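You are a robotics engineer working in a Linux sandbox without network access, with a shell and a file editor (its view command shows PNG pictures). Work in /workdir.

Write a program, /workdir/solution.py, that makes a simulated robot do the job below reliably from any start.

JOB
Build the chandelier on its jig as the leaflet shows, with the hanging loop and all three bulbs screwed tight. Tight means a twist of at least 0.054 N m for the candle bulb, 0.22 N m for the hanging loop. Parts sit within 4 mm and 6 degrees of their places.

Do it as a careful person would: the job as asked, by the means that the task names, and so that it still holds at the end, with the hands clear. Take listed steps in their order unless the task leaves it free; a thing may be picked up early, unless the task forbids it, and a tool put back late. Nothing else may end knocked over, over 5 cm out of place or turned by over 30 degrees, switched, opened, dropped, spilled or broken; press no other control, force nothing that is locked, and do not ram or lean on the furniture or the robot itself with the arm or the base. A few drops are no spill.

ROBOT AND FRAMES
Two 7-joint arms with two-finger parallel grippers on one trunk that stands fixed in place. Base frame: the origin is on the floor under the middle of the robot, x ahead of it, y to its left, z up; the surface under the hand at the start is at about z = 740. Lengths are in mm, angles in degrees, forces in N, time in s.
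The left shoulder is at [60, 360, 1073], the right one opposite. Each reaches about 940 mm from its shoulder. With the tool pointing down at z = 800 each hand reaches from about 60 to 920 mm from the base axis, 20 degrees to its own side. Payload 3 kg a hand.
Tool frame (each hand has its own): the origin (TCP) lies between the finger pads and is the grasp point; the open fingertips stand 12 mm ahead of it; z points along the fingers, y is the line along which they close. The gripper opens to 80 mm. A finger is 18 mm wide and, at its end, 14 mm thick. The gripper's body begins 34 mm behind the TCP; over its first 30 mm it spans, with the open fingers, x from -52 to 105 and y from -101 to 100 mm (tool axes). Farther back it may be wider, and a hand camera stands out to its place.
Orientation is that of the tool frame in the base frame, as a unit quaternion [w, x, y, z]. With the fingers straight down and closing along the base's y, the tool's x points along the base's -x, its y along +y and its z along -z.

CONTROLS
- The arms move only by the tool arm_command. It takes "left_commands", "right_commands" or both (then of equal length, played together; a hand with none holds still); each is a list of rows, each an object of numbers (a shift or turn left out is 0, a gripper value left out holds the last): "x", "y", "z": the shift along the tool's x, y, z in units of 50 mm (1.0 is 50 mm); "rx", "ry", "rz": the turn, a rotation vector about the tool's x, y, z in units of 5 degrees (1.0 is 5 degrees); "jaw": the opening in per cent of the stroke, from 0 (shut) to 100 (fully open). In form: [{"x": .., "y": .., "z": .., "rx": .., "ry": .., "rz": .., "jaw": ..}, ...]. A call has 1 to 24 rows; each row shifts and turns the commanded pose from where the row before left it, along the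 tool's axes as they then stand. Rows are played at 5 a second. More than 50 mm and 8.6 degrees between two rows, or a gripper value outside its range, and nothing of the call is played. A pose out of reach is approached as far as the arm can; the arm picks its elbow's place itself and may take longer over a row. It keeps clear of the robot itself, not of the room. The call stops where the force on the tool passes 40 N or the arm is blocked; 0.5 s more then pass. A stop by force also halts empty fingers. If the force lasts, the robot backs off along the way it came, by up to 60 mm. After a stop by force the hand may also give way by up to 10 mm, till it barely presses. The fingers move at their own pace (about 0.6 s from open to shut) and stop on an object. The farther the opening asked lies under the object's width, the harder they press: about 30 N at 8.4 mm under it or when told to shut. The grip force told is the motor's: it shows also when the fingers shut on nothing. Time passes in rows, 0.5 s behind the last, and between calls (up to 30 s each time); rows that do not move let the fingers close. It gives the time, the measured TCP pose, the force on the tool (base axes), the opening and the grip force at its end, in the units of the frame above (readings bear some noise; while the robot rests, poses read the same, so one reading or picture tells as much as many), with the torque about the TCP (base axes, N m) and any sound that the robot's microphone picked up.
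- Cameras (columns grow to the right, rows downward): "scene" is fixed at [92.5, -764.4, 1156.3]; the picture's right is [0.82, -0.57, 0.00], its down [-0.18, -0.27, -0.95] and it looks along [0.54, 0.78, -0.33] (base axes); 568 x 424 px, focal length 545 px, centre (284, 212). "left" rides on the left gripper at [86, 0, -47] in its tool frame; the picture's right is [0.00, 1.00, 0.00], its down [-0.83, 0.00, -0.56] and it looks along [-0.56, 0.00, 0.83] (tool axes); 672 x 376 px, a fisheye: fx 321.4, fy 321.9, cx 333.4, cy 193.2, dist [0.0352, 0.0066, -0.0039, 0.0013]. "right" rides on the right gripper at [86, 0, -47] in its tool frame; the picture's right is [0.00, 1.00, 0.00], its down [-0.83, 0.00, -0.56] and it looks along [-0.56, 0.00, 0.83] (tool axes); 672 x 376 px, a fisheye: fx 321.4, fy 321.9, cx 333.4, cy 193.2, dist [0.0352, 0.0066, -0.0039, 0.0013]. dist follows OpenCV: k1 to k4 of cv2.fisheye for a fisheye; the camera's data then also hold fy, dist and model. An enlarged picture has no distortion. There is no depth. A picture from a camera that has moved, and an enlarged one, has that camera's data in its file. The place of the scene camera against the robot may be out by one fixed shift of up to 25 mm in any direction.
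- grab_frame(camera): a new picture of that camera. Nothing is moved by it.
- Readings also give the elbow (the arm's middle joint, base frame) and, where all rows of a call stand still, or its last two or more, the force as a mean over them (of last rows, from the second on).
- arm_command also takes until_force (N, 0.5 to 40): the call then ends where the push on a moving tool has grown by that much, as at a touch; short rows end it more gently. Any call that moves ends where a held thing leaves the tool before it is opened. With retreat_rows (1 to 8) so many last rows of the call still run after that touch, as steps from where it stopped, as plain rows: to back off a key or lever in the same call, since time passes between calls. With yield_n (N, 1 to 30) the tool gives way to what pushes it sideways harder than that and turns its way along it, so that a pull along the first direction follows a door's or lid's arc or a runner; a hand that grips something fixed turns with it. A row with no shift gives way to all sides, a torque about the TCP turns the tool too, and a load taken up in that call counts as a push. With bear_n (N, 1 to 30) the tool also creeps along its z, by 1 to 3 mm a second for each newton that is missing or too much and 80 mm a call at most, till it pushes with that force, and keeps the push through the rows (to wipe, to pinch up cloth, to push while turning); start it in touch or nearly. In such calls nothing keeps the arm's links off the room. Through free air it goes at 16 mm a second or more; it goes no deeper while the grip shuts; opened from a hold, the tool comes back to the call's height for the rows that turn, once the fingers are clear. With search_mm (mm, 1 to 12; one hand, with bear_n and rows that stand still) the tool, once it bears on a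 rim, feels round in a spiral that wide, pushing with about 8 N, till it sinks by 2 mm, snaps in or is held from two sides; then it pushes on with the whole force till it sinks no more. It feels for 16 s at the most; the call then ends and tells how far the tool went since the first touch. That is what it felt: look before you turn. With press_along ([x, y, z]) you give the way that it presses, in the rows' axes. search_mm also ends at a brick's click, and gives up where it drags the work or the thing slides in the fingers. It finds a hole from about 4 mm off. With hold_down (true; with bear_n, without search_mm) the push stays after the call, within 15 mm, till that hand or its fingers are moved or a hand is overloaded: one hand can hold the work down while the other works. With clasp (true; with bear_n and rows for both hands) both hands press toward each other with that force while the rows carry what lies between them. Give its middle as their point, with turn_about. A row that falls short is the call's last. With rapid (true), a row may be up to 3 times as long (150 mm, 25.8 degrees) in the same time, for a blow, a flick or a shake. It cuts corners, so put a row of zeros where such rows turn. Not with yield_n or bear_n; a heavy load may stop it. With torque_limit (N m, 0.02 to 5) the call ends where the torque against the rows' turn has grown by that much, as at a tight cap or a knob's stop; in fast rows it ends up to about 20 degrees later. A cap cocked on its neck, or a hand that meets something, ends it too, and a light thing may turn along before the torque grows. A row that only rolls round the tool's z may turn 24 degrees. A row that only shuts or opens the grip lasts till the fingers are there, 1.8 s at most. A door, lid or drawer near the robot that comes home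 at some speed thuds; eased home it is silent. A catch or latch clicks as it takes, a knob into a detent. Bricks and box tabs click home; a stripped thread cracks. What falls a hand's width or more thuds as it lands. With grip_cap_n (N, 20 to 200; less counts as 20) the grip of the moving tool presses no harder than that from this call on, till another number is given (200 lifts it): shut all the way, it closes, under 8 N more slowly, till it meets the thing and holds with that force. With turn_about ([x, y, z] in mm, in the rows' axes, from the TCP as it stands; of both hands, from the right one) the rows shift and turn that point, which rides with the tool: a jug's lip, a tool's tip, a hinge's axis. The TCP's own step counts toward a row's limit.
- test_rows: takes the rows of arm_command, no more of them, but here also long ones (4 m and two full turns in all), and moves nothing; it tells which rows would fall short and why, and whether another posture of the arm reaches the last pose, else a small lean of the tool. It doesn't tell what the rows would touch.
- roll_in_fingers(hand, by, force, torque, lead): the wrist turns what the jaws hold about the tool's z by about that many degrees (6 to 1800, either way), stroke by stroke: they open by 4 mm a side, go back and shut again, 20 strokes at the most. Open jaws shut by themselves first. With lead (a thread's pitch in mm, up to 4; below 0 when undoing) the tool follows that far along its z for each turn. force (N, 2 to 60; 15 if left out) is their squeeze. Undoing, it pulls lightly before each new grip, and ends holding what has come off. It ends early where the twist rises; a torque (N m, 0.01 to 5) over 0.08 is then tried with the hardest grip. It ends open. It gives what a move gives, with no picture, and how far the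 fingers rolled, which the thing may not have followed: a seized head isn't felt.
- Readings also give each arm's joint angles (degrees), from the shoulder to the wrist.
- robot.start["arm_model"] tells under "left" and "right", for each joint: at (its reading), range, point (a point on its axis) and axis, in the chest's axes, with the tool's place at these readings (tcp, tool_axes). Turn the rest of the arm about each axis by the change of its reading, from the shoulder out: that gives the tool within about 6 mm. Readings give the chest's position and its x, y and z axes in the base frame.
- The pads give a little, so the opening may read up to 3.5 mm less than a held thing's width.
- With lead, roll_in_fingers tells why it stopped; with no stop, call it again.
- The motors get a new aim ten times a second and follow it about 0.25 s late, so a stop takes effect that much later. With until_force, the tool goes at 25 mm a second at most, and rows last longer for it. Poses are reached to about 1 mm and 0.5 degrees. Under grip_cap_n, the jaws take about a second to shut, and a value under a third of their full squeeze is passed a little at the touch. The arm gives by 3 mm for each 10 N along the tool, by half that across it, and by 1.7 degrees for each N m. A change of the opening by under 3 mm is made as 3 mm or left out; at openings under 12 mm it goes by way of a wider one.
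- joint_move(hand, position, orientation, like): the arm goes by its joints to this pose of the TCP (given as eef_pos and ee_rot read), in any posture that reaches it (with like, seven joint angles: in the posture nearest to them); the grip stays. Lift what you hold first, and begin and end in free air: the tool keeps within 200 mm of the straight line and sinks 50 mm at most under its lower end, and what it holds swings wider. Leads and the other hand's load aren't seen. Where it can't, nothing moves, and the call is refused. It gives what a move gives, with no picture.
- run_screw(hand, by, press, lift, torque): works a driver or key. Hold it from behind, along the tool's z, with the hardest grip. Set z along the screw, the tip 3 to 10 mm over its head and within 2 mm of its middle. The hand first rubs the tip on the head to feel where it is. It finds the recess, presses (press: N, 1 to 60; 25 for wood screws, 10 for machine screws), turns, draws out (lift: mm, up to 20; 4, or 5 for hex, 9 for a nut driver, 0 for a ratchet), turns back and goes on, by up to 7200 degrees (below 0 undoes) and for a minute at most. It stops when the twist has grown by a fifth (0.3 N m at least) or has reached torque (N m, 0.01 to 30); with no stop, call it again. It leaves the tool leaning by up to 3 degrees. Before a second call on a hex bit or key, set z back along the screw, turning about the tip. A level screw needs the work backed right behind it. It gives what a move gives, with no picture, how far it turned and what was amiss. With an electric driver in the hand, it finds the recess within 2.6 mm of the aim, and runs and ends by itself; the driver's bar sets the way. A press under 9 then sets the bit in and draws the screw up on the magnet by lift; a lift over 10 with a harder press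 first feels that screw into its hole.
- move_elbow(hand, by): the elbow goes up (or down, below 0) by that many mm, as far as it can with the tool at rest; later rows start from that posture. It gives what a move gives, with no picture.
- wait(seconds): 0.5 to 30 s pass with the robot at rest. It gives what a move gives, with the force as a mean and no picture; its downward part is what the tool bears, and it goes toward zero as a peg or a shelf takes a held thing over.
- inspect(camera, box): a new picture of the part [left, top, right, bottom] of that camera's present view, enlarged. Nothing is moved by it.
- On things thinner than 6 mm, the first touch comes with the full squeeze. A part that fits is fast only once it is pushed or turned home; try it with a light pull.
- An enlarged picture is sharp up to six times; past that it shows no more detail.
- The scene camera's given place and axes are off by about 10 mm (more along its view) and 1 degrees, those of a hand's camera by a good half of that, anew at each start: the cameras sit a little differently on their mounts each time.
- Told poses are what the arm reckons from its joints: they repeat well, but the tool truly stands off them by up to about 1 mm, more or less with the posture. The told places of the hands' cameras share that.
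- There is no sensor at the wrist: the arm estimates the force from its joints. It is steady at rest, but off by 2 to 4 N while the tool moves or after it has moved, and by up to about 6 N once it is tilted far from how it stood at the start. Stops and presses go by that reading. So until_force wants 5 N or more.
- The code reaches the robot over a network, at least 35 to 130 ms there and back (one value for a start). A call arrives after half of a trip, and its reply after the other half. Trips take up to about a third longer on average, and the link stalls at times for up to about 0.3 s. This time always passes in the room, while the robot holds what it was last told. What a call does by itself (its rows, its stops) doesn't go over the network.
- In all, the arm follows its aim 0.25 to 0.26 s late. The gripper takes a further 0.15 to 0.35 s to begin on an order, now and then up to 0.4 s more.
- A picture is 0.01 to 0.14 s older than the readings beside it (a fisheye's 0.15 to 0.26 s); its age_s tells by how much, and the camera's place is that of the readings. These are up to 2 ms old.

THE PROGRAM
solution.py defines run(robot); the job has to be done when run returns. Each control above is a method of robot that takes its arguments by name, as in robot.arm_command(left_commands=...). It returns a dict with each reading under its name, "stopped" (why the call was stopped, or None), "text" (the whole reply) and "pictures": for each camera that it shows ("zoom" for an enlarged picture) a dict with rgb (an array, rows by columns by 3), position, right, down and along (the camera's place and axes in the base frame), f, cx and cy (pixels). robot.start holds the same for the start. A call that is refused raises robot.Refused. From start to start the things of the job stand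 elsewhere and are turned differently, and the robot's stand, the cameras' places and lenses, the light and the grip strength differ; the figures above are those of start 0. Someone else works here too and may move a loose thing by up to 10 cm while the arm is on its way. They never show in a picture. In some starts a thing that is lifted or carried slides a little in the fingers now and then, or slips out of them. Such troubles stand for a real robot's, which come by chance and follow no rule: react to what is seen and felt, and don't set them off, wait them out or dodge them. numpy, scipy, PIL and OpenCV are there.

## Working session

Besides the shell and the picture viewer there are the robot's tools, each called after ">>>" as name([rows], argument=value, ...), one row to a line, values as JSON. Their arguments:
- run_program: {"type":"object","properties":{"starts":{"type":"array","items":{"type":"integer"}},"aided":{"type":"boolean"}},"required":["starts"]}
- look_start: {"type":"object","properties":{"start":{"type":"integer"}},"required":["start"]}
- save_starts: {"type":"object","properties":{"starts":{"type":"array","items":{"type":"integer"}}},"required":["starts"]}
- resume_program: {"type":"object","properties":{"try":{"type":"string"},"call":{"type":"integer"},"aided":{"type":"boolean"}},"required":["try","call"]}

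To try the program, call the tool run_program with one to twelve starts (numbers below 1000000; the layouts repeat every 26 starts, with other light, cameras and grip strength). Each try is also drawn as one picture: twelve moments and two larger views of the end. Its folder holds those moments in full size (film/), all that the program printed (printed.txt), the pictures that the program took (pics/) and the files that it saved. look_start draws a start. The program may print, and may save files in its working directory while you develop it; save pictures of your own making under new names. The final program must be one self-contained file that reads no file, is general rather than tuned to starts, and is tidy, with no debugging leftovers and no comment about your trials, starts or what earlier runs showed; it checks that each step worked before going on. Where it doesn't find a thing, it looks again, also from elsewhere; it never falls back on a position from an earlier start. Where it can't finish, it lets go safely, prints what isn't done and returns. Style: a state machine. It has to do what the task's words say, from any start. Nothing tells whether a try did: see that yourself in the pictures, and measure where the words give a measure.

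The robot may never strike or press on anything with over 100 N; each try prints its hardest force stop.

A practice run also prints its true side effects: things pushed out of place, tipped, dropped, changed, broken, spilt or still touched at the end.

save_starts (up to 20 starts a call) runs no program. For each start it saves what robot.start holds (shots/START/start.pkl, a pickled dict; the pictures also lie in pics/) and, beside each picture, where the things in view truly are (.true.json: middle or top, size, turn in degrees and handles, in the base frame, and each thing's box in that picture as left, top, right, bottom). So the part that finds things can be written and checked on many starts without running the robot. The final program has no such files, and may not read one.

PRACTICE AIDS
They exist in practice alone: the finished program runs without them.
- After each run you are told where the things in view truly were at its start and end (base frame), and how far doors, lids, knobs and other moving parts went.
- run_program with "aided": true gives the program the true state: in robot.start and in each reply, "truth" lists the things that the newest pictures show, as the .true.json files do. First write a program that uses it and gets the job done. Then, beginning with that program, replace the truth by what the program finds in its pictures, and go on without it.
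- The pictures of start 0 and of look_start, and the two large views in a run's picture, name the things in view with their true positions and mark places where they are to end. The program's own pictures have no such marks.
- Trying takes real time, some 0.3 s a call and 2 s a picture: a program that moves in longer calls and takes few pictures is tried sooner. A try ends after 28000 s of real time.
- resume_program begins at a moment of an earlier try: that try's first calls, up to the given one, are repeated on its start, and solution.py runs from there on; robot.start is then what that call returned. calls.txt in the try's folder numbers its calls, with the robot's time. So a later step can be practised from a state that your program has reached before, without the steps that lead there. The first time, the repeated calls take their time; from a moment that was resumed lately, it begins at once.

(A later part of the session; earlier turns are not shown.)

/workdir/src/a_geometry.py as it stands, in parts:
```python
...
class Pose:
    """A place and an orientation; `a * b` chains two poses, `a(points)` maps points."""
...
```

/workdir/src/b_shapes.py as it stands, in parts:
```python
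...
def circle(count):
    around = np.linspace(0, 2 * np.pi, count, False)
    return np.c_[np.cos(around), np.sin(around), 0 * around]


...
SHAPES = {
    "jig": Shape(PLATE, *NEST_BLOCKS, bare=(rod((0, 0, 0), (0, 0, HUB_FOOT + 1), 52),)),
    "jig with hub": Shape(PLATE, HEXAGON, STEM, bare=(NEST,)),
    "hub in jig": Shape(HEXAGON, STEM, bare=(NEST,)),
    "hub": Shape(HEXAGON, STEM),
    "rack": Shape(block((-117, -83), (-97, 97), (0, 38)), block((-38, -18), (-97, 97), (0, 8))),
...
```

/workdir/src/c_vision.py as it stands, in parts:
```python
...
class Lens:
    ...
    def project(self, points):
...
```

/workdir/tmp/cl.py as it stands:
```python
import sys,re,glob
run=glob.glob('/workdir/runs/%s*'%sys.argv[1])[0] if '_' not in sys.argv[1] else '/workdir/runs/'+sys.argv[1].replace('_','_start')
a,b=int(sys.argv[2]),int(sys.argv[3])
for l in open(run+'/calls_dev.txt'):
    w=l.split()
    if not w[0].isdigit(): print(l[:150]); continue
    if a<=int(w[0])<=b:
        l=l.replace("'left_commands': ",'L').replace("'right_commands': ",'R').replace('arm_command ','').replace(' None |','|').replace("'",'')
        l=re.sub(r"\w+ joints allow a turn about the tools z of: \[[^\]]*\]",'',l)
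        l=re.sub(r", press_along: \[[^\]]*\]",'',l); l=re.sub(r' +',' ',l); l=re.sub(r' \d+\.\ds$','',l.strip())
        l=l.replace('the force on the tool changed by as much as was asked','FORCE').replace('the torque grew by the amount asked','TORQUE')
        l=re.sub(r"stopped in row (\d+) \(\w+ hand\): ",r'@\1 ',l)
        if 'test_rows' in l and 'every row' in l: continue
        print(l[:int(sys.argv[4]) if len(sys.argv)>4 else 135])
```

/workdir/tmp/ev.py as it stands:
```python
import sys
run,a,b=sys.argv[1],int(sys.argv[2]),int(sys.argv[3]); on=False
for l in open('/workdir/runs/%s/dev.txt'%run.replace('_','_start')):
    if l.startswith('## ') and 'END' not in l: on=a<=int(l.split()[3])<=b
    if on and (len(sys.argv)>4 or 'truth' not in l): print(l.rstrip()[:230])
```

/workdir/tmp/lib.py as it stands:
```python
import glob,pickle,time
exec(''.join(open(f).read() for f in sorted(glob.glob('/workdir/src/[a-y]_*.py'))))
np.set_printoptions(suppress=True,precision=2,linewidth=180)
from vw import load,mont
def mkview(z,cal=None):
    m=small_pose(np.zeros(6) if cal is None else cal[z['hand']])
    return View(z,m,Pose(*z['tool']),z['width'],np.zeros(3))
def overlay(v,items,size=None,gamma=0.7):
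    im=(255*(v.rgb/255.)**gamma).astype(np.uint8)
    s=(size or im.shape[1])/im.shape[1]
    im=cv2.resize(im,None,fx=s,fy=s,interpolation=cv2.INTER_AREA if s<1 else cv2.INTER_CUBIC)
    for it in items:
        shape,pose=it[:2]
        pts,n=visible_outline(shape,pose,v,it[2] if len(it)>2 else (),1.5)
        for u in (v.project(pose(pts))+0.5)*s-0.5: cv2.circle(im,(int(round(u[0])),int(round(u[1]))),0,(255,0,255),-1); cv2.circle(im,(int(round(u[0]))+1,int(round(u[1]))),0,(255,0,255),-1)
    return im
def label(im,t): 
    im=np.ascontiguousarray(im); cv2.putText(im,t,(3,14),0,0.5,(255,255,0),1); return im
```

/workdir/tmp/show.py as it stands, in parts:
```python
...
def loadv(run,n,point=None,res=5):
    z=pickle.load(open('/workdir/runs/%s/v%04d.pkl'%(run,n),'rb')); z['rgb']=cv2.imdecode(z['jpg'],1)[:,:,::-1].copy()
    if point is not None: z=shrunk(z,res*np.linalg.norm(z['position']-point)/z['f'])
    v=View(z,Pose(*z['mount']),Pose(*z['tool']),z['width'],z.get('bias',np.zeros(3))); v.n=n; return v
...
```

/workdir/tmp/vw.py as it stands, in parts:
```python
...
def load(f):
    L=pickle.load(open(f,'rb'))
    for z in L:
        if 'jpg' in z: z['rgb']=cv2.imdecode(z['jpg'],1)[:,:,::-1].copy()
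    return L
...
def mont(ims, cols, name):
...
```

```bash
cd /workdir/tmp; grep -l "leant" ../runs/03[5-9]*/calls_dev.txt ../runs/04*/calls_dev.txt; cat > q26.py <<'E'
from show import *
run='041_start73'
ns=[]
for f in sorted(glob.glob('/workdir/runs/%s/v0[01]*.pkl'%run)):
    z=pickle.load(open(f,'rb'))
    if z['hand']=='left' and z.get('model')=='fisheye': ns.append(z['n'])
print(ns)
ims=[]
for n in ns[-4:]:
    v=loadv(run,n); im=v.rgb.copy()
    for y,c in ((450,(255,0,0)),(500,(0,255,0)),(550,(0,0,255)),(600,(255,255,0))):
        for u in v.project(np.array([(x,y,740.) for x in range(200,1000,10)])):
            cv2.circle(im,(int(u[0]),int(u[1])),1,c,-1)
    ims.append(label(im,str(n)))
mont(ims,2,'a.png')
E
python3 q26.py
```

```text
../runs/041_start73/calls_dev.txt
[105, 112, 120, 127, 134, 141, 148, 157, 163, 169, 174, 181, 198]
```

View /workdir/tmp/a.png

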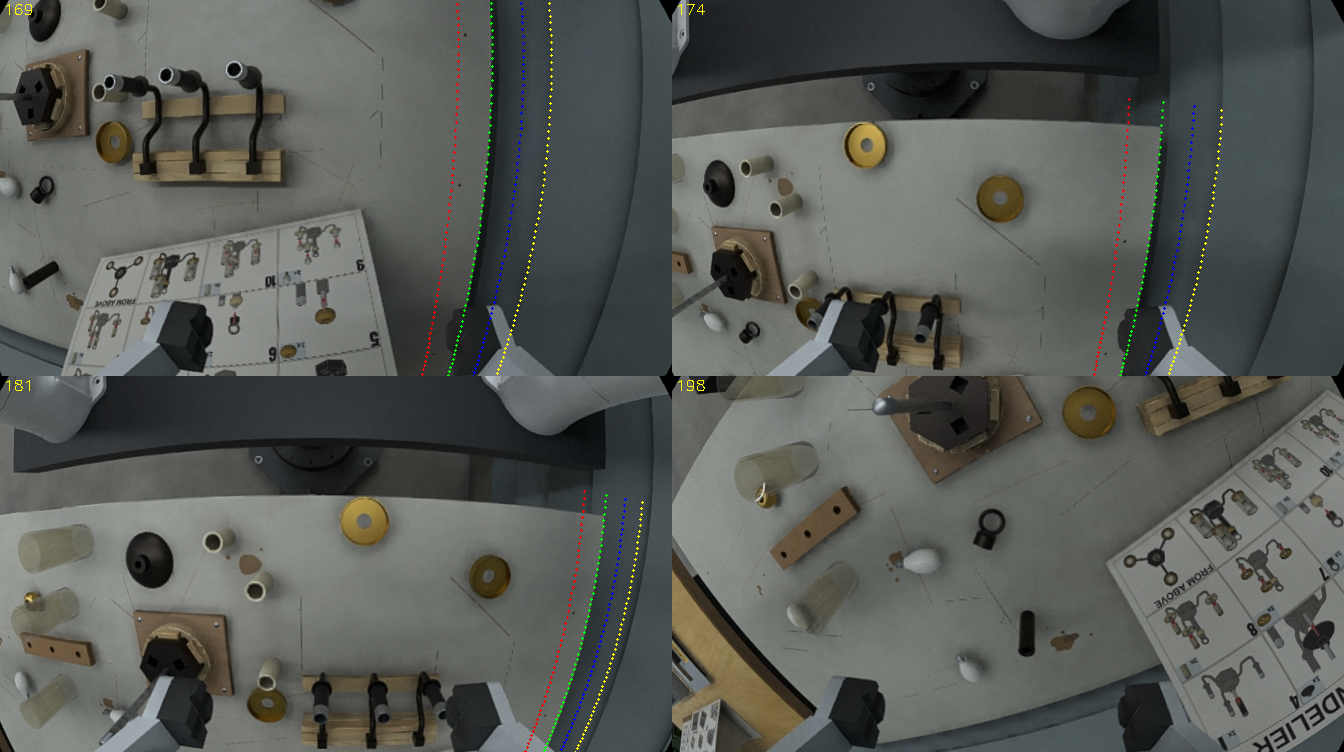

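```bash
cd /workdir/tmp; cat > sf.py <<'E'
# show best fit per picture
from show import *
def sf(run,ns,cols=3,size=450):
    F=pickle.load(open('/workdir/runs/%s/fits.pkl'%run,'rb')); ims=[]
    for n in ns:
        v=loadv(run,n); fs=[f for f in F if n in f[1] and f[0] in SHAPES]
        f=max(fs,key=lambda f:f[4]) if fs else None
        s=size*v.rgb.shape[1]/max(v.rgb.shape[:2])
        ims.append(label(overlay(v,[(SHAPES[f[0]],Pose(*f[3]))] if f else [],s,0.55),'%d %.2f'%(n,f[4] if f else 0)))
    mont(ims,cols,'a.png')
if __name__=='__main__':
    a=sys.argv; sf(a[1],[int(x) for x in a[4:]],int(a[2]),int(a[3]))
E
python3 ev.py 041_73 519 560 | grep "fit arm" | awk '$NF>0.33' | cut -c1-120 | head -20; python3 sf.py 041_start73 3 480 424 430 439 449 531 549
```

```text
   fit arm [525] at [343.  187.4 749.4] d [-0.8 -0.3 -0.4] r [-0.2  0.3  0.3] score 0.49
   fit arm [531] at [341.7 187.2 785.3] d [-1.  -0.1  0.9] r [0.5 0.8 0.2] score 0.45
   fit arm [531] at [341.9 187.1 785.2] d [-0.8 -0.1  0.8] r [0.5 0.9 0. ] score 0.44
   fit arm [538] at [308.9  43.4 799.7] d [-0.4 -1.6  0.4] r [-0.8 -0.1  0.6] score 0.37
   fit arm [538] at [309.3  43.  800. ] d [ 0.  -2.   0.7] r [-0.8 -0.4  0.6] score 0.37
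   fit arm [548] at [310.2  45.  799.4] d [ 1.3  1.7 -0.2] r [ 0.6  0.8 -1.5] score 0.44
   fit arm [555] at [309.2  46.8 800.8] d [-0.6  1.8  1.9] r [ 1.2  0.3 -0.6] score 0.46
   fit arm [555] at [309.2  46.9 800.8] d [-0.5  1.8  1.9] r [ 1.2  0.3 -0.6] score 0.46
   fit arm [566] at [ 396.5 -256.1  804. ] d [-2.   1.5 -0.7] r [ 0.3  0.5 -1.9] score 0.52
   fit arm [566] at [ 396.4 -256.   803.9] d [-2.1  1.6 -0.8] r [ 0.3  0.5 -2. ] score 0.53
   fit arm [575] at [ 397.9 -257.1  761.9] d [-0.4  0.6 -0.6] r [ 1.5 -0.7 -0.5] score 0.62
   fit arm [575] at [ 398.  -257.2  762.2] d [-0.3  0.5 -3.3] r [ 1.5 -0.7 -0.4] score 0.61Traceback (most recent call last):
  File "/workdir/tmp/sf.py", line 12, in <module>
    a=sys.argv; sf(a[1],[int(x) for x in a[4:]],int(a[2]),int(a[3]))
                ~~^^^^^^^^^^^^^^^^^^^^^^^^^^^^^^^^^^^^^^^^^^^^^^^^^^
  File "/workdir/tmp/sf.py", line 6, in sf
    v=loadv(run,n); fs=[f for f in F if n in f[1] and f[0] in SHAPES]
  File "/workdir/tmp/show.py", line 8, in loadv
    z=pickle.load(open('/workdir/runs/%s/v%04d.pkl'%(run,n),'rb')); z['rgb']=cv2.imdecode(z['jpg'],1)[:,:,::-1].copy()
                  ~~~~^^^^^^^^^^^^^^^^^^^^^^^^^^^^^^^^^^^^^^^^^^^
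FileNotFoundError: [Errno 2] No such file or directory: '/workdir/runs/041_start73/v0549.pkl'
```

View /workdir/tmp/a.png

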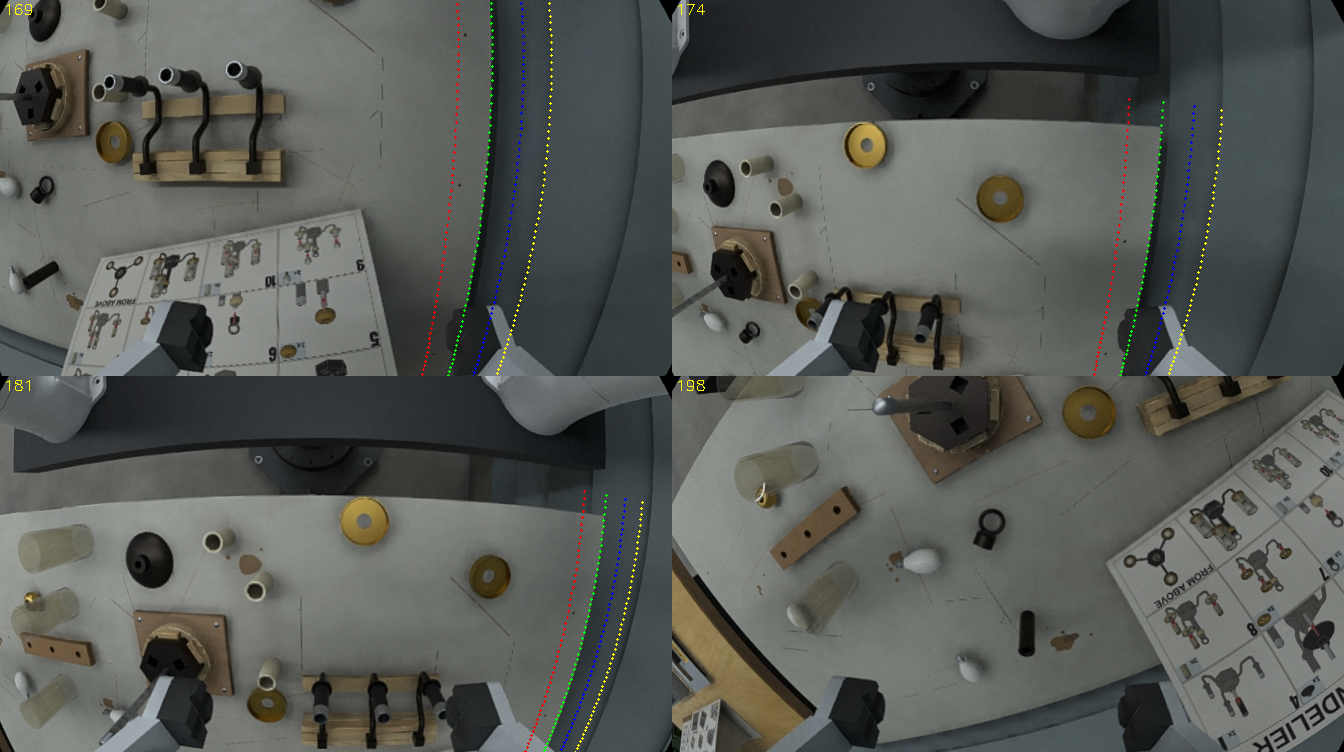

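```bash
cd /workdir/tmp; python3 sf.py 041_start73 3 480 424 430 439 449 525 548
```

```text
(no output)
```

View /workdir/tmp/a.png

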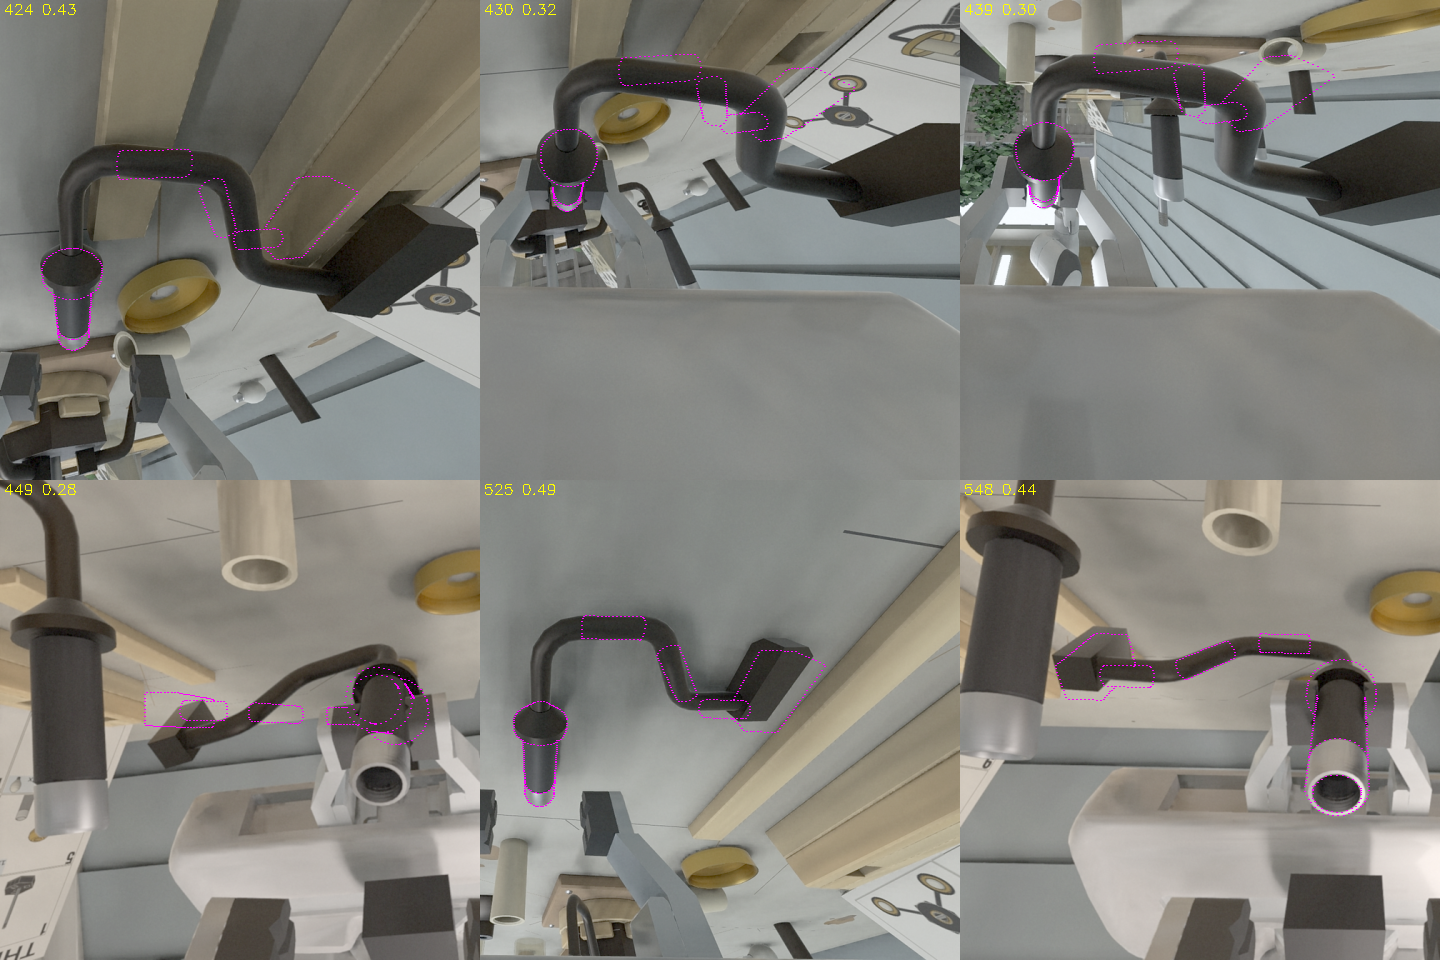

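```bash
cd /workdir/tmp; python3 ev.py 041_62 300 325 | cut -c1-170 | head -14; python3 ev.py 041_62 620 700 | cut -c1-170 | head -24; python3 ev.py 041_62 1215 1260 | cut -c1-170| head -30; python3 ev.py 041_62 1440 1455 | cut -c1-170
```

```text
## put_aside call 310 t 475.5 hub
   fit loop [316] at [534.9 302.2 784.4] d [-0.1  0.8 -0.5] r [-0.5 -0.3 -2.1] score 0.25
   fit loop [316] at [534.1 302.1 784.4] d [-0.9  0.7 -0.5] r [-1.2  1.2 -3.3] score 0.26
   fit loop [316] at [533.8 303.7 782.4] d [-0.8  1.4 -2.6] r [0.4 0.4 1.2] score 0.20
   fit loop [316] at [535.2 300.6 785.2] d [-0.4  0.1  0.5] r [ 0.5 -0.4 -0. ] score 0.27
   fit loop [316] at [531.6 304.8 785.9] d [-2.9  1.4  0.8] r [ 2.  -1.2  2.4] score 0.21
   fit loop [316] at [535.6 299.9 783.5] d [-0.8  0.1 -0.9] r [0.1 2.8 4.2] score 0.23
   fit loop [316] at [535.  302.1 782.4] d [-1.7 -0.6 -1. ] r [0.8 1.4 3.1] score 0.19
   fit loop [316] at [536.4 304.4 783.7] d [0.  1.  0.2] r [-0.5  0.6  0.3] score 0.31
   fit loop [316] at [535.  305.1 778.8] d [-2.1  3.  -4.4] r [-0.8  0.6 -1.7] score 0.31
   fit loop [316] at [537.5 305.8 783.7] d [1.1 1.6 0.3] r [ 1.6 -1.2  1.1] score 0.28
   fit loop [316] at [537.3 301.9 781.8] d [-0.3  0.2 -1.3] r [-2.3 -0.3 -3.7] score 0.26
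   fit loop [316] at [533.4 299.5 787.8] d [-0.3 -0.7  0.9] r [3.2 1.6 7.1] score 0.24
   fit loop [316] at [532.6 303.  785.3] d [-0.6  1.5 -1.7] r [ 2.3 -3.4 -0. ] score 0.22
## insert call 620 t 897.4 loop
   fit loop [632] at [696.5  89.9 974.4] d [-1.2 -0.8 -0.7] r [0.2 0.2 0. ] score 0.78
   fit loop [632] at [696.4  89.8 974.3] d [-1.2 -0.9 -0.8] r [0.2 0.1 0.1] score 0.78
   fit hub [633] at [709.9  99.6 740.2] d [ 0.3 -0.3  0. ] r [-0.  0. -0.] score 0.59
## screw call 638 t 923.4 loop
## recover call 644 t 931.5 loop TROUBLE: there is no room to turn the loop
## plan call 645 t 932.6 loop
## screw call 645 t 932.6 loop
   fit loop [662] at [708.2  99.6 949.7] d [-1.3 -0.3  0.7] r [ 0.4 -0.1  0.7] score 0.86
   fit loop [811] at [708.2 101.  940.7] d [-1.3  1.1  0.7] r [-0.3  0.3  2.3] score 0.82
   fit loop [811] at [708.3 101.1 941. ] d [-1.2  1.2 -2. ] r [-0.4  0.4  2.3] score 0.82
   fit loop [811] at [708.4 101.2 941.3] d [-1.1  1.3 -4.7] r [-0.4  0.4  2.3] score 0.81
   fit loop [811] at [708.6 101.4 942.1] d [-0.9  1.5 -6.9] r [-0.4  0.5  2.2] score 0.76
   fit loop [811] at [707.5 100.4 952.6] d [-2.   0.5  0.6] r [0.5 0.4 1.3] score 0.43
## plan call 1215 t 1796.9 bulb
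   PLAN bulb [502.  418.7 755.2] left az -141 tilt 0 Hold(height=6, width=11, aside=0) right seat 21.4
## fetch call 1215 t 1796.9 bulb
   fit bulb [1225] at [501.3 417.1 751.7] d [-0.8 -1.6 -3.4] r [ 3.1 -3.9 -0.6] score 0.65
   fit bulb [1231] at [500.6 417.3 787. ] d [0.2 0.5 0.4] r [-0.1  0.1 -0.3] score 0.34
   fit bulb [1231] at [501.4 418.  786.6] d [ 1.   1.1 -0. ] r [ 0.8 -0.9 -0.7] score 0.38
   fit bulb [1231] at [499.5 416.6 784.2] d [-0.2 -1.6 -2.5] r [-0.5  0.7 -1. ] score 0.30
   fit bulb [1231] at [500.1 417.6 783.8] d [-1.4  1.8 -2.9] r [ 1.1 -1.3  0.1] score 0.26
   fit bulb [1231] at [502.9 414.4 786.5] d [ 3.7 -5.1 -0.2] r [-0.3  0.2 -0.8] score 0.35
   fit bulb [1231] at [503.2 410.9 781.3] d [ 0.4 -4.1 -5.3] r [ 1.4 -1.7 -1.1] score 0.24
   fit bulb [1231] at [499.9 417.  787.1] d [ 0.   0.6 -1.1] r [ 1.1 -1.1  1.2] score 0.38
   fit bulb [1231] at [497.  417.  782.9] d [-2.  -0.7 -5.4] r [ 0.1 -0.2 -1.5] score 0.14
   fit bulb [1231] at [500. 416. 790.] d [-0.9  0.8  1.8] r [-2.6  3.2 -0.2] score 0.30
   fit bulb [1231] at [499.7 416.2 783.8] d [ 1.1 -3.1 -4.4] r [-0.3  0.2 -1.1] score 0.26
   fit bulb [1231] at [503.  413.  784.4] d [ 0.6 -1.5 -3.8] r [ 0.5 -0.6  0.2] score 0.23
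   fit bulb [1231] at [500.  417.1 783.9] d [-1.3 -0.4 -1.4] r [-4.1  5.6 -0.4] score 0.60
## hand_over call 1231 t 1818.0 bulb
## recover call 1232 t 1819.8 bulb TROUBLE: the hands would touch each other
## hand_over call 1233 t 1820.8 bulb
## recover call 1234 t 1821.6 bulb TROUBLE: the hands would touch each other
## hand_over call 1235 t 1822.7 bulb
## recover call 1236 t 1823.5 bulb TROUBLE: the hands would touch each other
## put_back call 1237 t 1824.6 bulb
   fit bulb [1242] at [505.5 419.7 788.4] d [0.1 0.  0. ] r [-0.  -0.1 -0.2] score 0.61
   fit bulb [1242] at [505.5 419.7 788.4] d [ 0.1  0.1 -0. ] r [ 0.1 -0.3 -0.3] score 0.60
   fit bulb [1247] at [506.8 418.5 759. ] d [ 2.  -0.9 -1.1] r [ 2.1 -2.5  1.1] score 0.77
## plan call 1247 t 1836.3 bulb
   PLAN bulb [506.8 418.5 759. ] left az -140 tilt 0 Hold(height=6, width=11, aside=0) right seat 21.3
## fetch call 1247 t 1836.3 bulb
   fit bulb [1253] at [506.5 418.  758.4] d [-0.3 -0.5 -0.6] r [ 0.7 -0.8  0.1] score 0.82
## plan call 1441 t 2098.7 bulb
   PLAN bulb [ 688.2 -285.3  759.8] right az 149 tilt 24 Hold(height=6, width=11, aside=0) left seat 22.9
## fetch call 1441 t 2098.7 bulb
   fit bulb [1451] at [ 687.4 -281.4  759.6] d [-0.8  3.8 -0.2] r [-0.4 -0.6 -2.1] score 0.68
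## recover call 1451 t 2114.6 bulb TROUBLE: there is no room for the hand at the bulb
## plan call 1452 t 2115.9 bulb
   PLAN shade [ 648.3 -230.2  740.2] right az 160 tilt 0 Hold(height=96, width=54, aside=0) right [529.8 264.7 740. ] 12.2
## fetch call 1452 t 2115.9 bulb
   fit shade [1459] at [ 648.6 -228.5  740. ] d [ 0.3  1.7 -0.2] r [-0. -0. -0.] score 0.65
   fit shade [1465] at [ 649.1 -228.5  776.5] d [ 0.4 -0.4  0.9] r [-0.4 -0.   0. ] score 0.76
   fit shade [1465] at [ 648.9 -228.4  777. ] d [ 0.2 -0.3  1.4] r [-0.4  0.1  0. ] score 0.77
```

```bash
cd /workdir/tmp; python3 cl.py 041_67 1270 1281 250; python3 ev.py 041_67 1570 1625 | cut -c1-170 | head -40
```

```text
1270 1855.9 {L4, until_force: 5} p [ 596.3 -155.2 912.7] F [-2. -0.6 0.8] M [-0.06, -0.18, -0.21] w 30.8 26.4 @3 FORCE; the commanded pose now lies on the rows line, as far along as the tool got q [44, 45, 0, 74, 0, 61, 84] e [263, 163, 1237] | @3 FO
1271 1857.2 {L4, until_force: 5} p [ 596.5 -155.1 912.6] F [-2.3 -0.5 0.9] M [-0.17, -0.27, -0.11] w 30.8 27.3 @4 FORCE; the commanded pose now lies on the rows line, as far along as the tool got q [44, 45, 0, 74, 0, 61, 84] e [263, 163, 1237] | @4 F
1272 1874.3 {L2, bear_n: 5, search_mm: 3} p [ 594.1 -159.1 906.9] F [3. 0.2 5.9] M [0.1, -0.08, -0.06] w 30.8 27.4 None q [45, 47, -1, 72, -1, 62, 84] e [263, 158, 1230] | the left tool went since the first touch: [-2.5, -4.2, -5.6]
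1274 1875.2 {L1} p [ 594.1 -159.1 906.9] F [2. 0.4 6.2] M [-0.05, -0.11, 0.04] w 30.8 27.1 None q [45, 47, -1, 72, -1, 63, 85] e [263, 158, 1230] |
1275 1878.7 {L15, torque_limit: 0.6} p [ 591.9 -153.5 907.7] F [ 1.7 -6. 9.7] M [0.02, -0.27, -0.03] w 30.8 27.0 None q [29, 45, 20, 79, -18, 57, -26] e [288, 199, 1243] |
1276 1881.1 {L1} p [ 592.9 -153.4 907.9] F [-0.4 0.9 -0.6] M [-0.09, -0.13, -0.07] w 47.8 0.2 None q [29, 45, 20, 79, -18, 57, -26] e [289, 199, 1241] |
1277 1885.1 {L17} p [ 595.5 -150.5 902.8] F [ 0.3 0.7 -0.4] M [-0.06, -0.03, -0.07] w 47.8 0.0 None q [45, 46, -1, 74, 0, 61, 84] e [264, 162, 1234] |
1278 1885.8 {L1} p [ 595.6 -150.4 902.7] F [ 0.4 1.1 -0.3] M [-0.1, -0.03, -0.06] w 47.8 0.1 None q [44, 46, -1, 74, 0, 61, 83] e [264, 162, 1234] |
1279 1887.6 {L6} p [ 596. -150.6 963.8] F [ 0. 0.6 -0.1] M [-0.05, -0.13, -0.06] w 47.8 0.1 None q [44, 42, -1, 71, 0, 68, 83] e [256, 169, 1252] |
1280 1888.6 wait {seconds: 0.5} p [ 399.7 -519.5 1078.7] F [-1. 2.2 2. ] M [-0.54, -0.19, 0.28] w 25.7 0.0 None q [-26, -31, 1, 148, 1, 63, -26] e [-23, -317, 1386] |
## plan call 1574 t 2286.8 shade
   PLAN shade [ 866.6 -138.2  739.7] right az -110 tilt 30 Hold(height=96, width=54, aside=0) right seat 7.8
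## fetch call 1574 t 2286.8 shade
   fit shade [1580] at [ 865.3 -138.5  739.4] d [-1.3 -0.3 -0.3] r [ 0.  0. -0.] score 0.56
   fit shade [1586] at [ 864.8 -138.7  775.5] d [-0.4 -0.5  1.8] r [ 0.2 -0.3 -0.1] score 0.65
   fit shade [1586] at [ 864.7 -138.9  776. ] d [-0.5 -0.7  2.3] r [ 0.1 -0.2 -0.1] score 0.67
## insert call 1586 t 2301.6 shade
   fit shade [1591] at [ 588.8 -141.6  949.5] d [0.  0.5 0.5] r [-0. -0. -0.] score 0.64
   fit shade [1591] at [ 588.9 -141.7  949.5] d [0.1 0.4 0.6] r [-0.2 -0.2 -0. ] score 0.65
## recover call 1591 t 2308.5 shade TROUBLE: the place is out of the camera's sight
## insert call 1592 t 2309.8 shade
   fit shade [1597] at [ 595.4 -140.5  948.7] d [-0.4 -0.6  0.2] r [-0.5  0.2  0.1] score 0.67
   fit shade [1597] at [ 595.4 -140.5  948.7] d [-0.4 -0.6  0.2] r [-0.6  0.2  0.1] score 0.67
## recover call 1597 t 2314.6 shade TROUBLE: the place is out of the camera's sight
## insert call 1598 t 2315.9 shade
   fit shade [1603] at [ 602.9 -142.6  948. ] d [-0.3  0.  -0.4] r [ 0.4 -0.3 -0. ] score 0.62
   fit shade [1603] at [ 602.9 -142.5  947.7] d [-0.2  0.1 -0.7] r [0.1 0.1 0.1] score 0.59
## recover call 1603 t 2320.8 shade TROUBLE: the place is out of the camera's sight
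## put_back call 1604 t 2322.1 shade
   fit shade [1609] at [ 852.2 -207.4  768.5] d [-0.   0.   0.2] r [-0.  0. -0.] score 0.71
   fit shade [1609] at [ 852.1 -207.4  768.5] d [-0.  -0.   0.2] r [-0.  0. -0.] score 0.71
   fit shade [1614] at [ 852.2 -206.7  740.9] d [0.8 1.1 0.9] r [ 0. -0.  0.] score 0.60
## plan call 1614 t 2334.4 shade
   PLAN shade [ 852.2 -206.7  740.9] right az 10 tilt 10 Hold(height=96, width=54, aside=0) right seat 3.8
## fetch call 1614 t 2334.4 shade
   fit shade [1622] at [ 853.7 -207.1  740.1] d [ 1.5 -0.4 -0.9] r [0. 0. 0.] score 0.70
   fit shade [1628] at [ 852.7 -207.2  774.4] d [-0.6  0.2 -0.2] r [0. 0. 0.] score 0.68
   fit shade [1628] at [ 852.7 -207.2  774.4] d [-0.6  0.2 -0.2] r [ 0. -0.  0.] score 0.68
```

```bash
cd /workdir/tmp; python3 ev.py 041_67 1225 1300 t | cut -c1-200 | head -40; python3 cl.py 041_67 1260 1270 200
```

```text
## hand_over call 1225 t 1800.8 bulb
   fit bulb [1234] at [459.6 -54.  846.6] d [-1.1  0.1  0. ] r [-0.6 -0.9  0.7] score 0.43
   fit bulb [1234] at [459.8 -55.2 846.1] d [-0.9 -1.1 -0.5] r [-3.8  0.1 -1.1] score 0.59
   fit bulb [1243] at [460.5 -51.6 846.8] d [0.7 3.7 0.8] r [-0.2  0.1 -0.2] score 0.68
   fit bulb [1250] at [461.9 -52.1 847.7] d [ 0.9 -0.2  0.7] r [-0.2  0.1 -0.1] score 0.68
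   fit bulb [1250] at [461.8 -49.6 847.2] d [0.7 2.3 0.2] r [-0.5  0.4 -0.6] score 0.75
   truth [([785.0, -54.0, 892.0], -125.0, 0)]
## insert call 1250 t 1831.8 bulb
   fit bulb [1264] at [ 606.4 -146.6  894.4] d [ 1.2 -0.2  0.4] r [-0.1 -0.5 -0. ] score 0.71
   fit bulb [1264] at [ 606.3 -146.7  894.6] d [ 1.1 -0.4  0.6] r [-0.4 -0.4 -0. ] score 0.70
   fit arm [1265] at [ 597.8 -153.1  762.3] d [1.8 0.8 0.1] r [-0.1 -0.3 -0. ] score 0.58
   truth [([784.0, -54.0, 894.0], -124.0, 1)]
## screw call 1272 t 1874.3 bulb
## recover call 1279 t 1887.6 bulb TROUBLE: the left arm did not get through: out of reach
## plan call 1280 t 1888.6 bulb
## screw call 1280 t 1888.6 bulb
   fit bulb [1293] at [ 595.5 -154.1  870. ] d [ 0.  -0.   1.4] r [ 1.1 -0.4  0. ] score 0.74
   fit bulb [1463] at [ 595.2 -153.7  862.9] d [-0.5  0.3  1.4] r [-0.3  0.2 -0. ] score 0.73
   fit bulb [1463] at [ 595.4 -153.8  863.2] d [-0.3  0.3 -1.3] r [-0.4  0.5 -0. ] score 0.74
   fit bulb [1463] at [ 595.5 -153.8  863.5] d [-0.2  0.2 -4. ] r [-0.4  0.7 -0. ] score 0.73
   fit bulb [1463] at [ 599.  -153.6  869.3] d [ 3.3  0.5 -1.2] r [-0.2  0.2 -0. ] score 0.30
   truth [([785.0, -53.0, 892.0], -125.0, 0)]
1260 1846.7 {L7} p [ 607.2 -147.2 932.8] F [-0.3 1.1 -0.2] M [-0.01, -0.38, -0.08] w 30.9 27.0 None q [63, 48, -30, 72, 24, 66, 71] e [225, 125, 1229] |
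1261 1848.0 joint_move {hand: left, position: [607.2, -147.2, 932.8], orientation: [0.0040017972105119, -0.3371514149856277, 0.9414227937729246, 0.006002695815767851], like: [53.284619973784615, 45.36
1262 1849.1 joint_move {hand: left, position: [607.2, -147.2, 932.8], orientation: [0.0040017972105119, -0.3371514149856277, 0.9414227937729246, 0.006002695815767851], like: [42.91585179882905, 44.355
1263 1850.8 {L6} p [ 607.5 -146.8 933. ] F [-0.2 1.5 -0.3] M [-0.09, -0.26, -0.12] w 30.9 27.3 None q [43, 44, 0, 72, 0, 64, 83] e [264, 168, 1241] |
1264 inspect {camera: left, box: [240, 224, 454, 376]}
1265 inspect {camera: left, box: [291, 107, 391, 245]}
1266 1852.1 {L1} p [ 596. -154.7 933.4] F [ 0.1 -0.2 0.1] M [0.0, -0.08, -0.23] w 30.9 27.0 None q [44, 44, 0, 74, 0, 63, 84] e [260, 167, 1245] |
1267 1853.0 {L1, until_force: 12} p [ 596.9 -153.8 925.2] F [ 0.3 0.7 -0.1] M [0.01, -0.13, -0.04] w 30.9 26.4 None q [44, 44, 0, 74, 0, 62, 84] e [261, 166, 1242] |
1268 1853.8 {L1, until_force: 12} p [ 596.5 -154.8 919.6] F [ 0.7 0.5 -0.8] M [-0.06, -0.22, 0.02] w 30.9 27.4 None q [44, 45, 0, 73, 0, 63, 84] e [263, 164, 1238] |
1269 1854.7 {L1, until_force: 12} p [ 596.5 -154.8 913.8] F [-0.6 0.4 0.3] M [-0.09, -0.3, -0.07] w 30.8 26.7 None q [44, 45, 0, 74, 0, 61, 84] e [263, 164, 1237] |
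1270 1855.9 {L4, until_force: 5} p [ 596.3 -155.2 912.7] F [-2. -0.6 0.8] M [-0.06, -0.18, -0.21] w 30.8 26.4 @3 FORCE; the commanded pose now lies on the rows line, as far along as the tool got q [44
```

```bash
cd /workdir/runs/041_start67; ls | grep -v "pkl"; grep -nE "^ *127[2-7]\b" calls.txt | cut -c1-900; grep -E "^127[2-9] " calls_dev.txt | cut -c1-700
```

```text
calls.txt
calls_dev.txt
dev.txt
film
film.png
pics
printed.txt
solution.py
1272:1272 1874.3 s arm_command
1273:1273 1874.4 s test_rows
1274:1274 1875.2 s arm_command
1275:1275 1878.7 s arm_command
1276:1276 1881.1 s arm_command
1277:1277 1885.1 s arm_command
1272 1874.3 arm_command {'left_commands': 2, 'bear_n': 5, 'search_mm': 3, 'press_along': [np.float64(-0.012265070364075098), np.float64(-0.01743505602685905), np.float64(0.9997727676178734)]} p [ 594.1 -159.1  906.9] F [3.  0.2 5.9] M [0.1, -0.08, -0.06] w 30.8 27.4 None q [45, 47, -1, 72, -1, 62, 84] e [263, 158, 1230] | left joints allow a turn about the tool's z of: [310.0, -40.0] the left tool went since the first touch: [-2.5, -4.2, -5.6] 47.0s
1273 test_rows {'left_commands': 14} every row is in reach 0.4s
1274 1875.2 arm_command {'left_commands': 1} p [ 594.1 -159.1  906.9] F [2.  0.4 6.2] M [-0.05, -0.11, 0.04] w 30.8 27.1 None q [45, 47, -1, 72, -1, 63, 85] e [263, 158, 1230] | left joints allow a turn about the tool's z of: [310.0, -40.0] 2.1s
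1275 1878.7 arm_command {'left_commands': 15, 'torque_limit': 0.6} p [ 591.9 -153.5  907.7] F [ 1.7 -6.   9.7] M [0.02, -0.27, -0.03] w 30.8 27.0 None q [29, 45, 20, 79, -18, 57, -26] e [288, 199, 1243] | left joints allow a turn about the tool's z of: [200.0, -160.0] 11.1s
1276 1881.1 arm_command {'left_commands': 1} p [ 592.9 -153.4  907.9] F [-0.4  0.9 -0.6] M [-0.09, -0.13, -0.07] w 47.8 0.2 None q [29, 45, 20, 79, -18, 57, -26] e [289, 199, 1241] | left joints allow a turn about the tool's z of: [200.0, -160.0] 5.6s
1277 1885.1 arm_command {'left_commands': 17} p [ 595.5 -150.5  902.8] F [ 0.3  0.7 -0.4] M [-0.06, -0.03, -0.07] w 47.8 0.0 None q [45, 46, -1, 74, 0, 61, 84] e [264, 162, 1234] | left joints allow a turn about the tool's z of: [310.0, -40.0] 3.0s
1278 1885.8 arm_command {'left_commands': 1} p [ 595.6 -150.4  902.7] F [ 0.4  1.1 -0.3] M [-0.1, -0.03, -0.06] w 47.8 0.1 None q [44, 46, -1, 74, 0, 61, 83] e [264, 162, 1234] | left joints allow a turn about the tool's z of: [310.0, -40.0] 0.7s
1279 1887.6 arm_command {'left_commands': 6} p [ 596.  -150.6  963.8] F [ 0.   0.6 -0.1] M [-0.05, -0.13, -0.06] w 47.8 0.1 None q [44, 42, -1, 71, 0, 68, 83] e [256, 169, 1252] | left joints allow a turn about the tool's z of: [310.0, -40.0] 1.3s
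```

```bash
cd /workdir/tmp; grep CAL ../runs/041_start67/dev.txt; python3 cl.py 041_67 1293 1303 150; grep -h "search_mm" ../runs/04[01]*/calls_dev.txt | sed 's/.*first touch/touch/' | head -30; grep -c "search_mm" ../runs/04[01]*/calls_dev.txt
```

```text
CAL left [-1.6 -6.5 12.2] [-0.34, -0.25, 0.22] [ 1.1 -0.1 -1. ] [659.4 -49.4 740. ]
CAL right [-4.  -1.  -4.6] [-0.1, -0.1, 0.28] [ 0.   0.  -1.4] [659.4 -49.4 740. ]
1293 inspect {camera: right, box: [271, 139, 410, 302]}
1294 1913.4 {R11, until_force: 10} p [ 594.7 -154.1 909.9] F [-0.9 0.4 1.3] M [-0.37, -0.12, 0.25] w 47.8 0.1 None q [18, 16, 3, 123, -1, 39, -168] e 
1296 1914.4 {R2} p [ 594.7 -154.1 910.2] F [-0.9 0.3 1.3] M [-0.37, -0.13, 0.26] w 47.8 0.0 None q [18, 16, 3, 123, -1, 39, -168] e [218, -303, 1353] 
1297 1915.2 {R1, until_force: 12} p [ 594.7 -154.1 910.1] F [-0.8 0.3 1.2] M [-0.37, -0.12, 0.25] w 47.8 0.0 None q [18, 16, 3, 123, -1, 39, -168] e [
1298 1916.8 {R1} p [ 594.8 -154.5 910.1] F [-1.3 -1.2 0.9] M [-0.14, -0.19, 0.26] w 30.8 27.1 None q [18, 16, 3, 123, -1, 39, -168] e [218, -304, 1353
1299 1917.6 {R1, torque_limit: 0.25} p [ 594.9 -154.7 910. ] F [-0.4 1.1 1.4] M [-0.25, -0.04, 0.39] w 30.8 27.0 None q [19, 16, 2, 123, 0, 39, -165] 
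1300 1918.3 {R1} p [ 594.9 -154.8 910. ] F [-1.4 -1.3 2.3] M [-0.1, -0.11, 0.39] w 30.8 26.9 None q [19, 16, 2, 123, 0, 39, -163] e [218, -303, 1353] 
1301 1919.3 {R1} p [ 594.9 -154.8 910. ] F [-1.7 -0.9 2.3] M [-0.12, -0.11, 0.38] w 47.8 0.1 None q [19, 16, 2, 123, 0, 39, -163] e [218, -303, 1353] 
1302 1920.4 {R3} p [ 594.9 -154. 909.8] F [-2.9 -1.5 0.7] M [-0.07, -0.27, 0.25] w 47.8 0.0 None q [18, 16, 3, 123, -1, 39, -168] e [218, -304, 1353] 
1303 1921.2 {R1, until_force: 12} p [ 594.9 -154.1 909.8] F [-3. -1.5 0.8] M [-0.07, -0.28, 0.25] w 47.8 0.1 None q [18, 16, 3, 123, -1, 39, -168] e [
touch: [1.2, 2.0, -1.3] 38.7s
touch: [-1.6, 2.1, -22.1] stopped in row 2 (left hand): it sank and bears again, or is held from two sides; the commanded pose is now the measured one 11.0s
touch: [2.1, 0.2, -21.4] stopped in row 2 (left hand): it sank and bears again, or is held from two sides; the commanded pose is now the measured one 5.7s
touch: [1.1, 0.4, -20.1] stopped in row 2 (left hand): it sank and bears again, or is held from two sides; the commanded pose is now the measured one 5.0s
touch: [-2.5, -4.2, -5.6] 47.0s
touch: [-1.0, 1.3, -3.3] head pan, tilt: [3.7, 48.8] stopped in row 2 (left hand): it sank and bears again, or is held from two sides; the commanded pose is now the measured one 26.4s
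touch: [-1.3, 1.5, -21.5] stopped in row 2 (left hand): it sank and bears again, or is held from two sides; the commanded pose is now the measured one 5.4s
touch: [1.0, 0.2, -49.2] stopped in row 2 (left hand): it sank and bears again, or is held from two sides; the commanded pose is now the measured one 18.2s
../runs/040_start60/calls_dev.txt:1
../runs/040_start61/calls_dev.txt:0
../runs/040_start62/calls_dev.txt:0
../runs/040_start63/calls_dev.txt:1
../runs/040_start64/calls_dev.txt:0
../runs/040_start65/calls_dev.txt:0
../runs/041_start62/calls_dev.txt:1
../runs/041_start67/calls_dev.txt:2
../runs/041_start72/calls_dev.txt:0
../runs/041_start73/calls_dev.txt:0
../runs/041_start74/calls_dev.txt:1
../runs/041_start76/calls_dev.txt:2
../runs/041_start77/calls_dev.txt:0
```

```bash
cd /workdir/tmp; python3 ev.py 041_62 285 345 | grep -v "^   fit" | cut -c1-170; python3 ev.py 041_62 285 309 | grep "fit" | head -4;  ls ../runs/041_start62/v03[0-2]*; python3 sf.py 041_start62 4 360 304 310 316 321
```

```text
## plan call 296 t 452.8 hub
   PLAN loop [801.1  59.6 755.3] left az 125 tilt 19 Hold(height=7, width=26, aside=0) left [534.7 302.  756.8] 78.6
## fetch call 296 t 452.8 hub
## put_aside call 310 t 475.5 hub
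## recover call 321 t 495.3 hub TROUBLE: the loop is not where it should be
## search call 322 t 496.6 hub
   fit loop [304] at [799.5  59.2 755. ] d [-1.6 -0.4 -0.3] r [ 0.3  1.3 -0.9] score 0.37
   fit loop [310] at [799.1  60.  789. ] d [-0.6  0.6 -1. ] r [0.1 0.3 0.8] score 0.18
   fit loop [310] at [799.3  58.6 788.9] d [-0.4 -0.9 -1.1] r [-0.4 -1.4 -4.5] score 0.25
   fit loop [310] at [796.8  60.5 787.5] d [-1.9  1.5 -2.7] r [ 1.2  0.7 -0.6] score 0.20
../runs/041_start62/v0304.pkl
../runs/041_start62/v0310.pkl
../runs/041_start62/v0316.pkl
../runs/041_start62/v0321.pkl
../runs/041_start62/v0329.pkl
```

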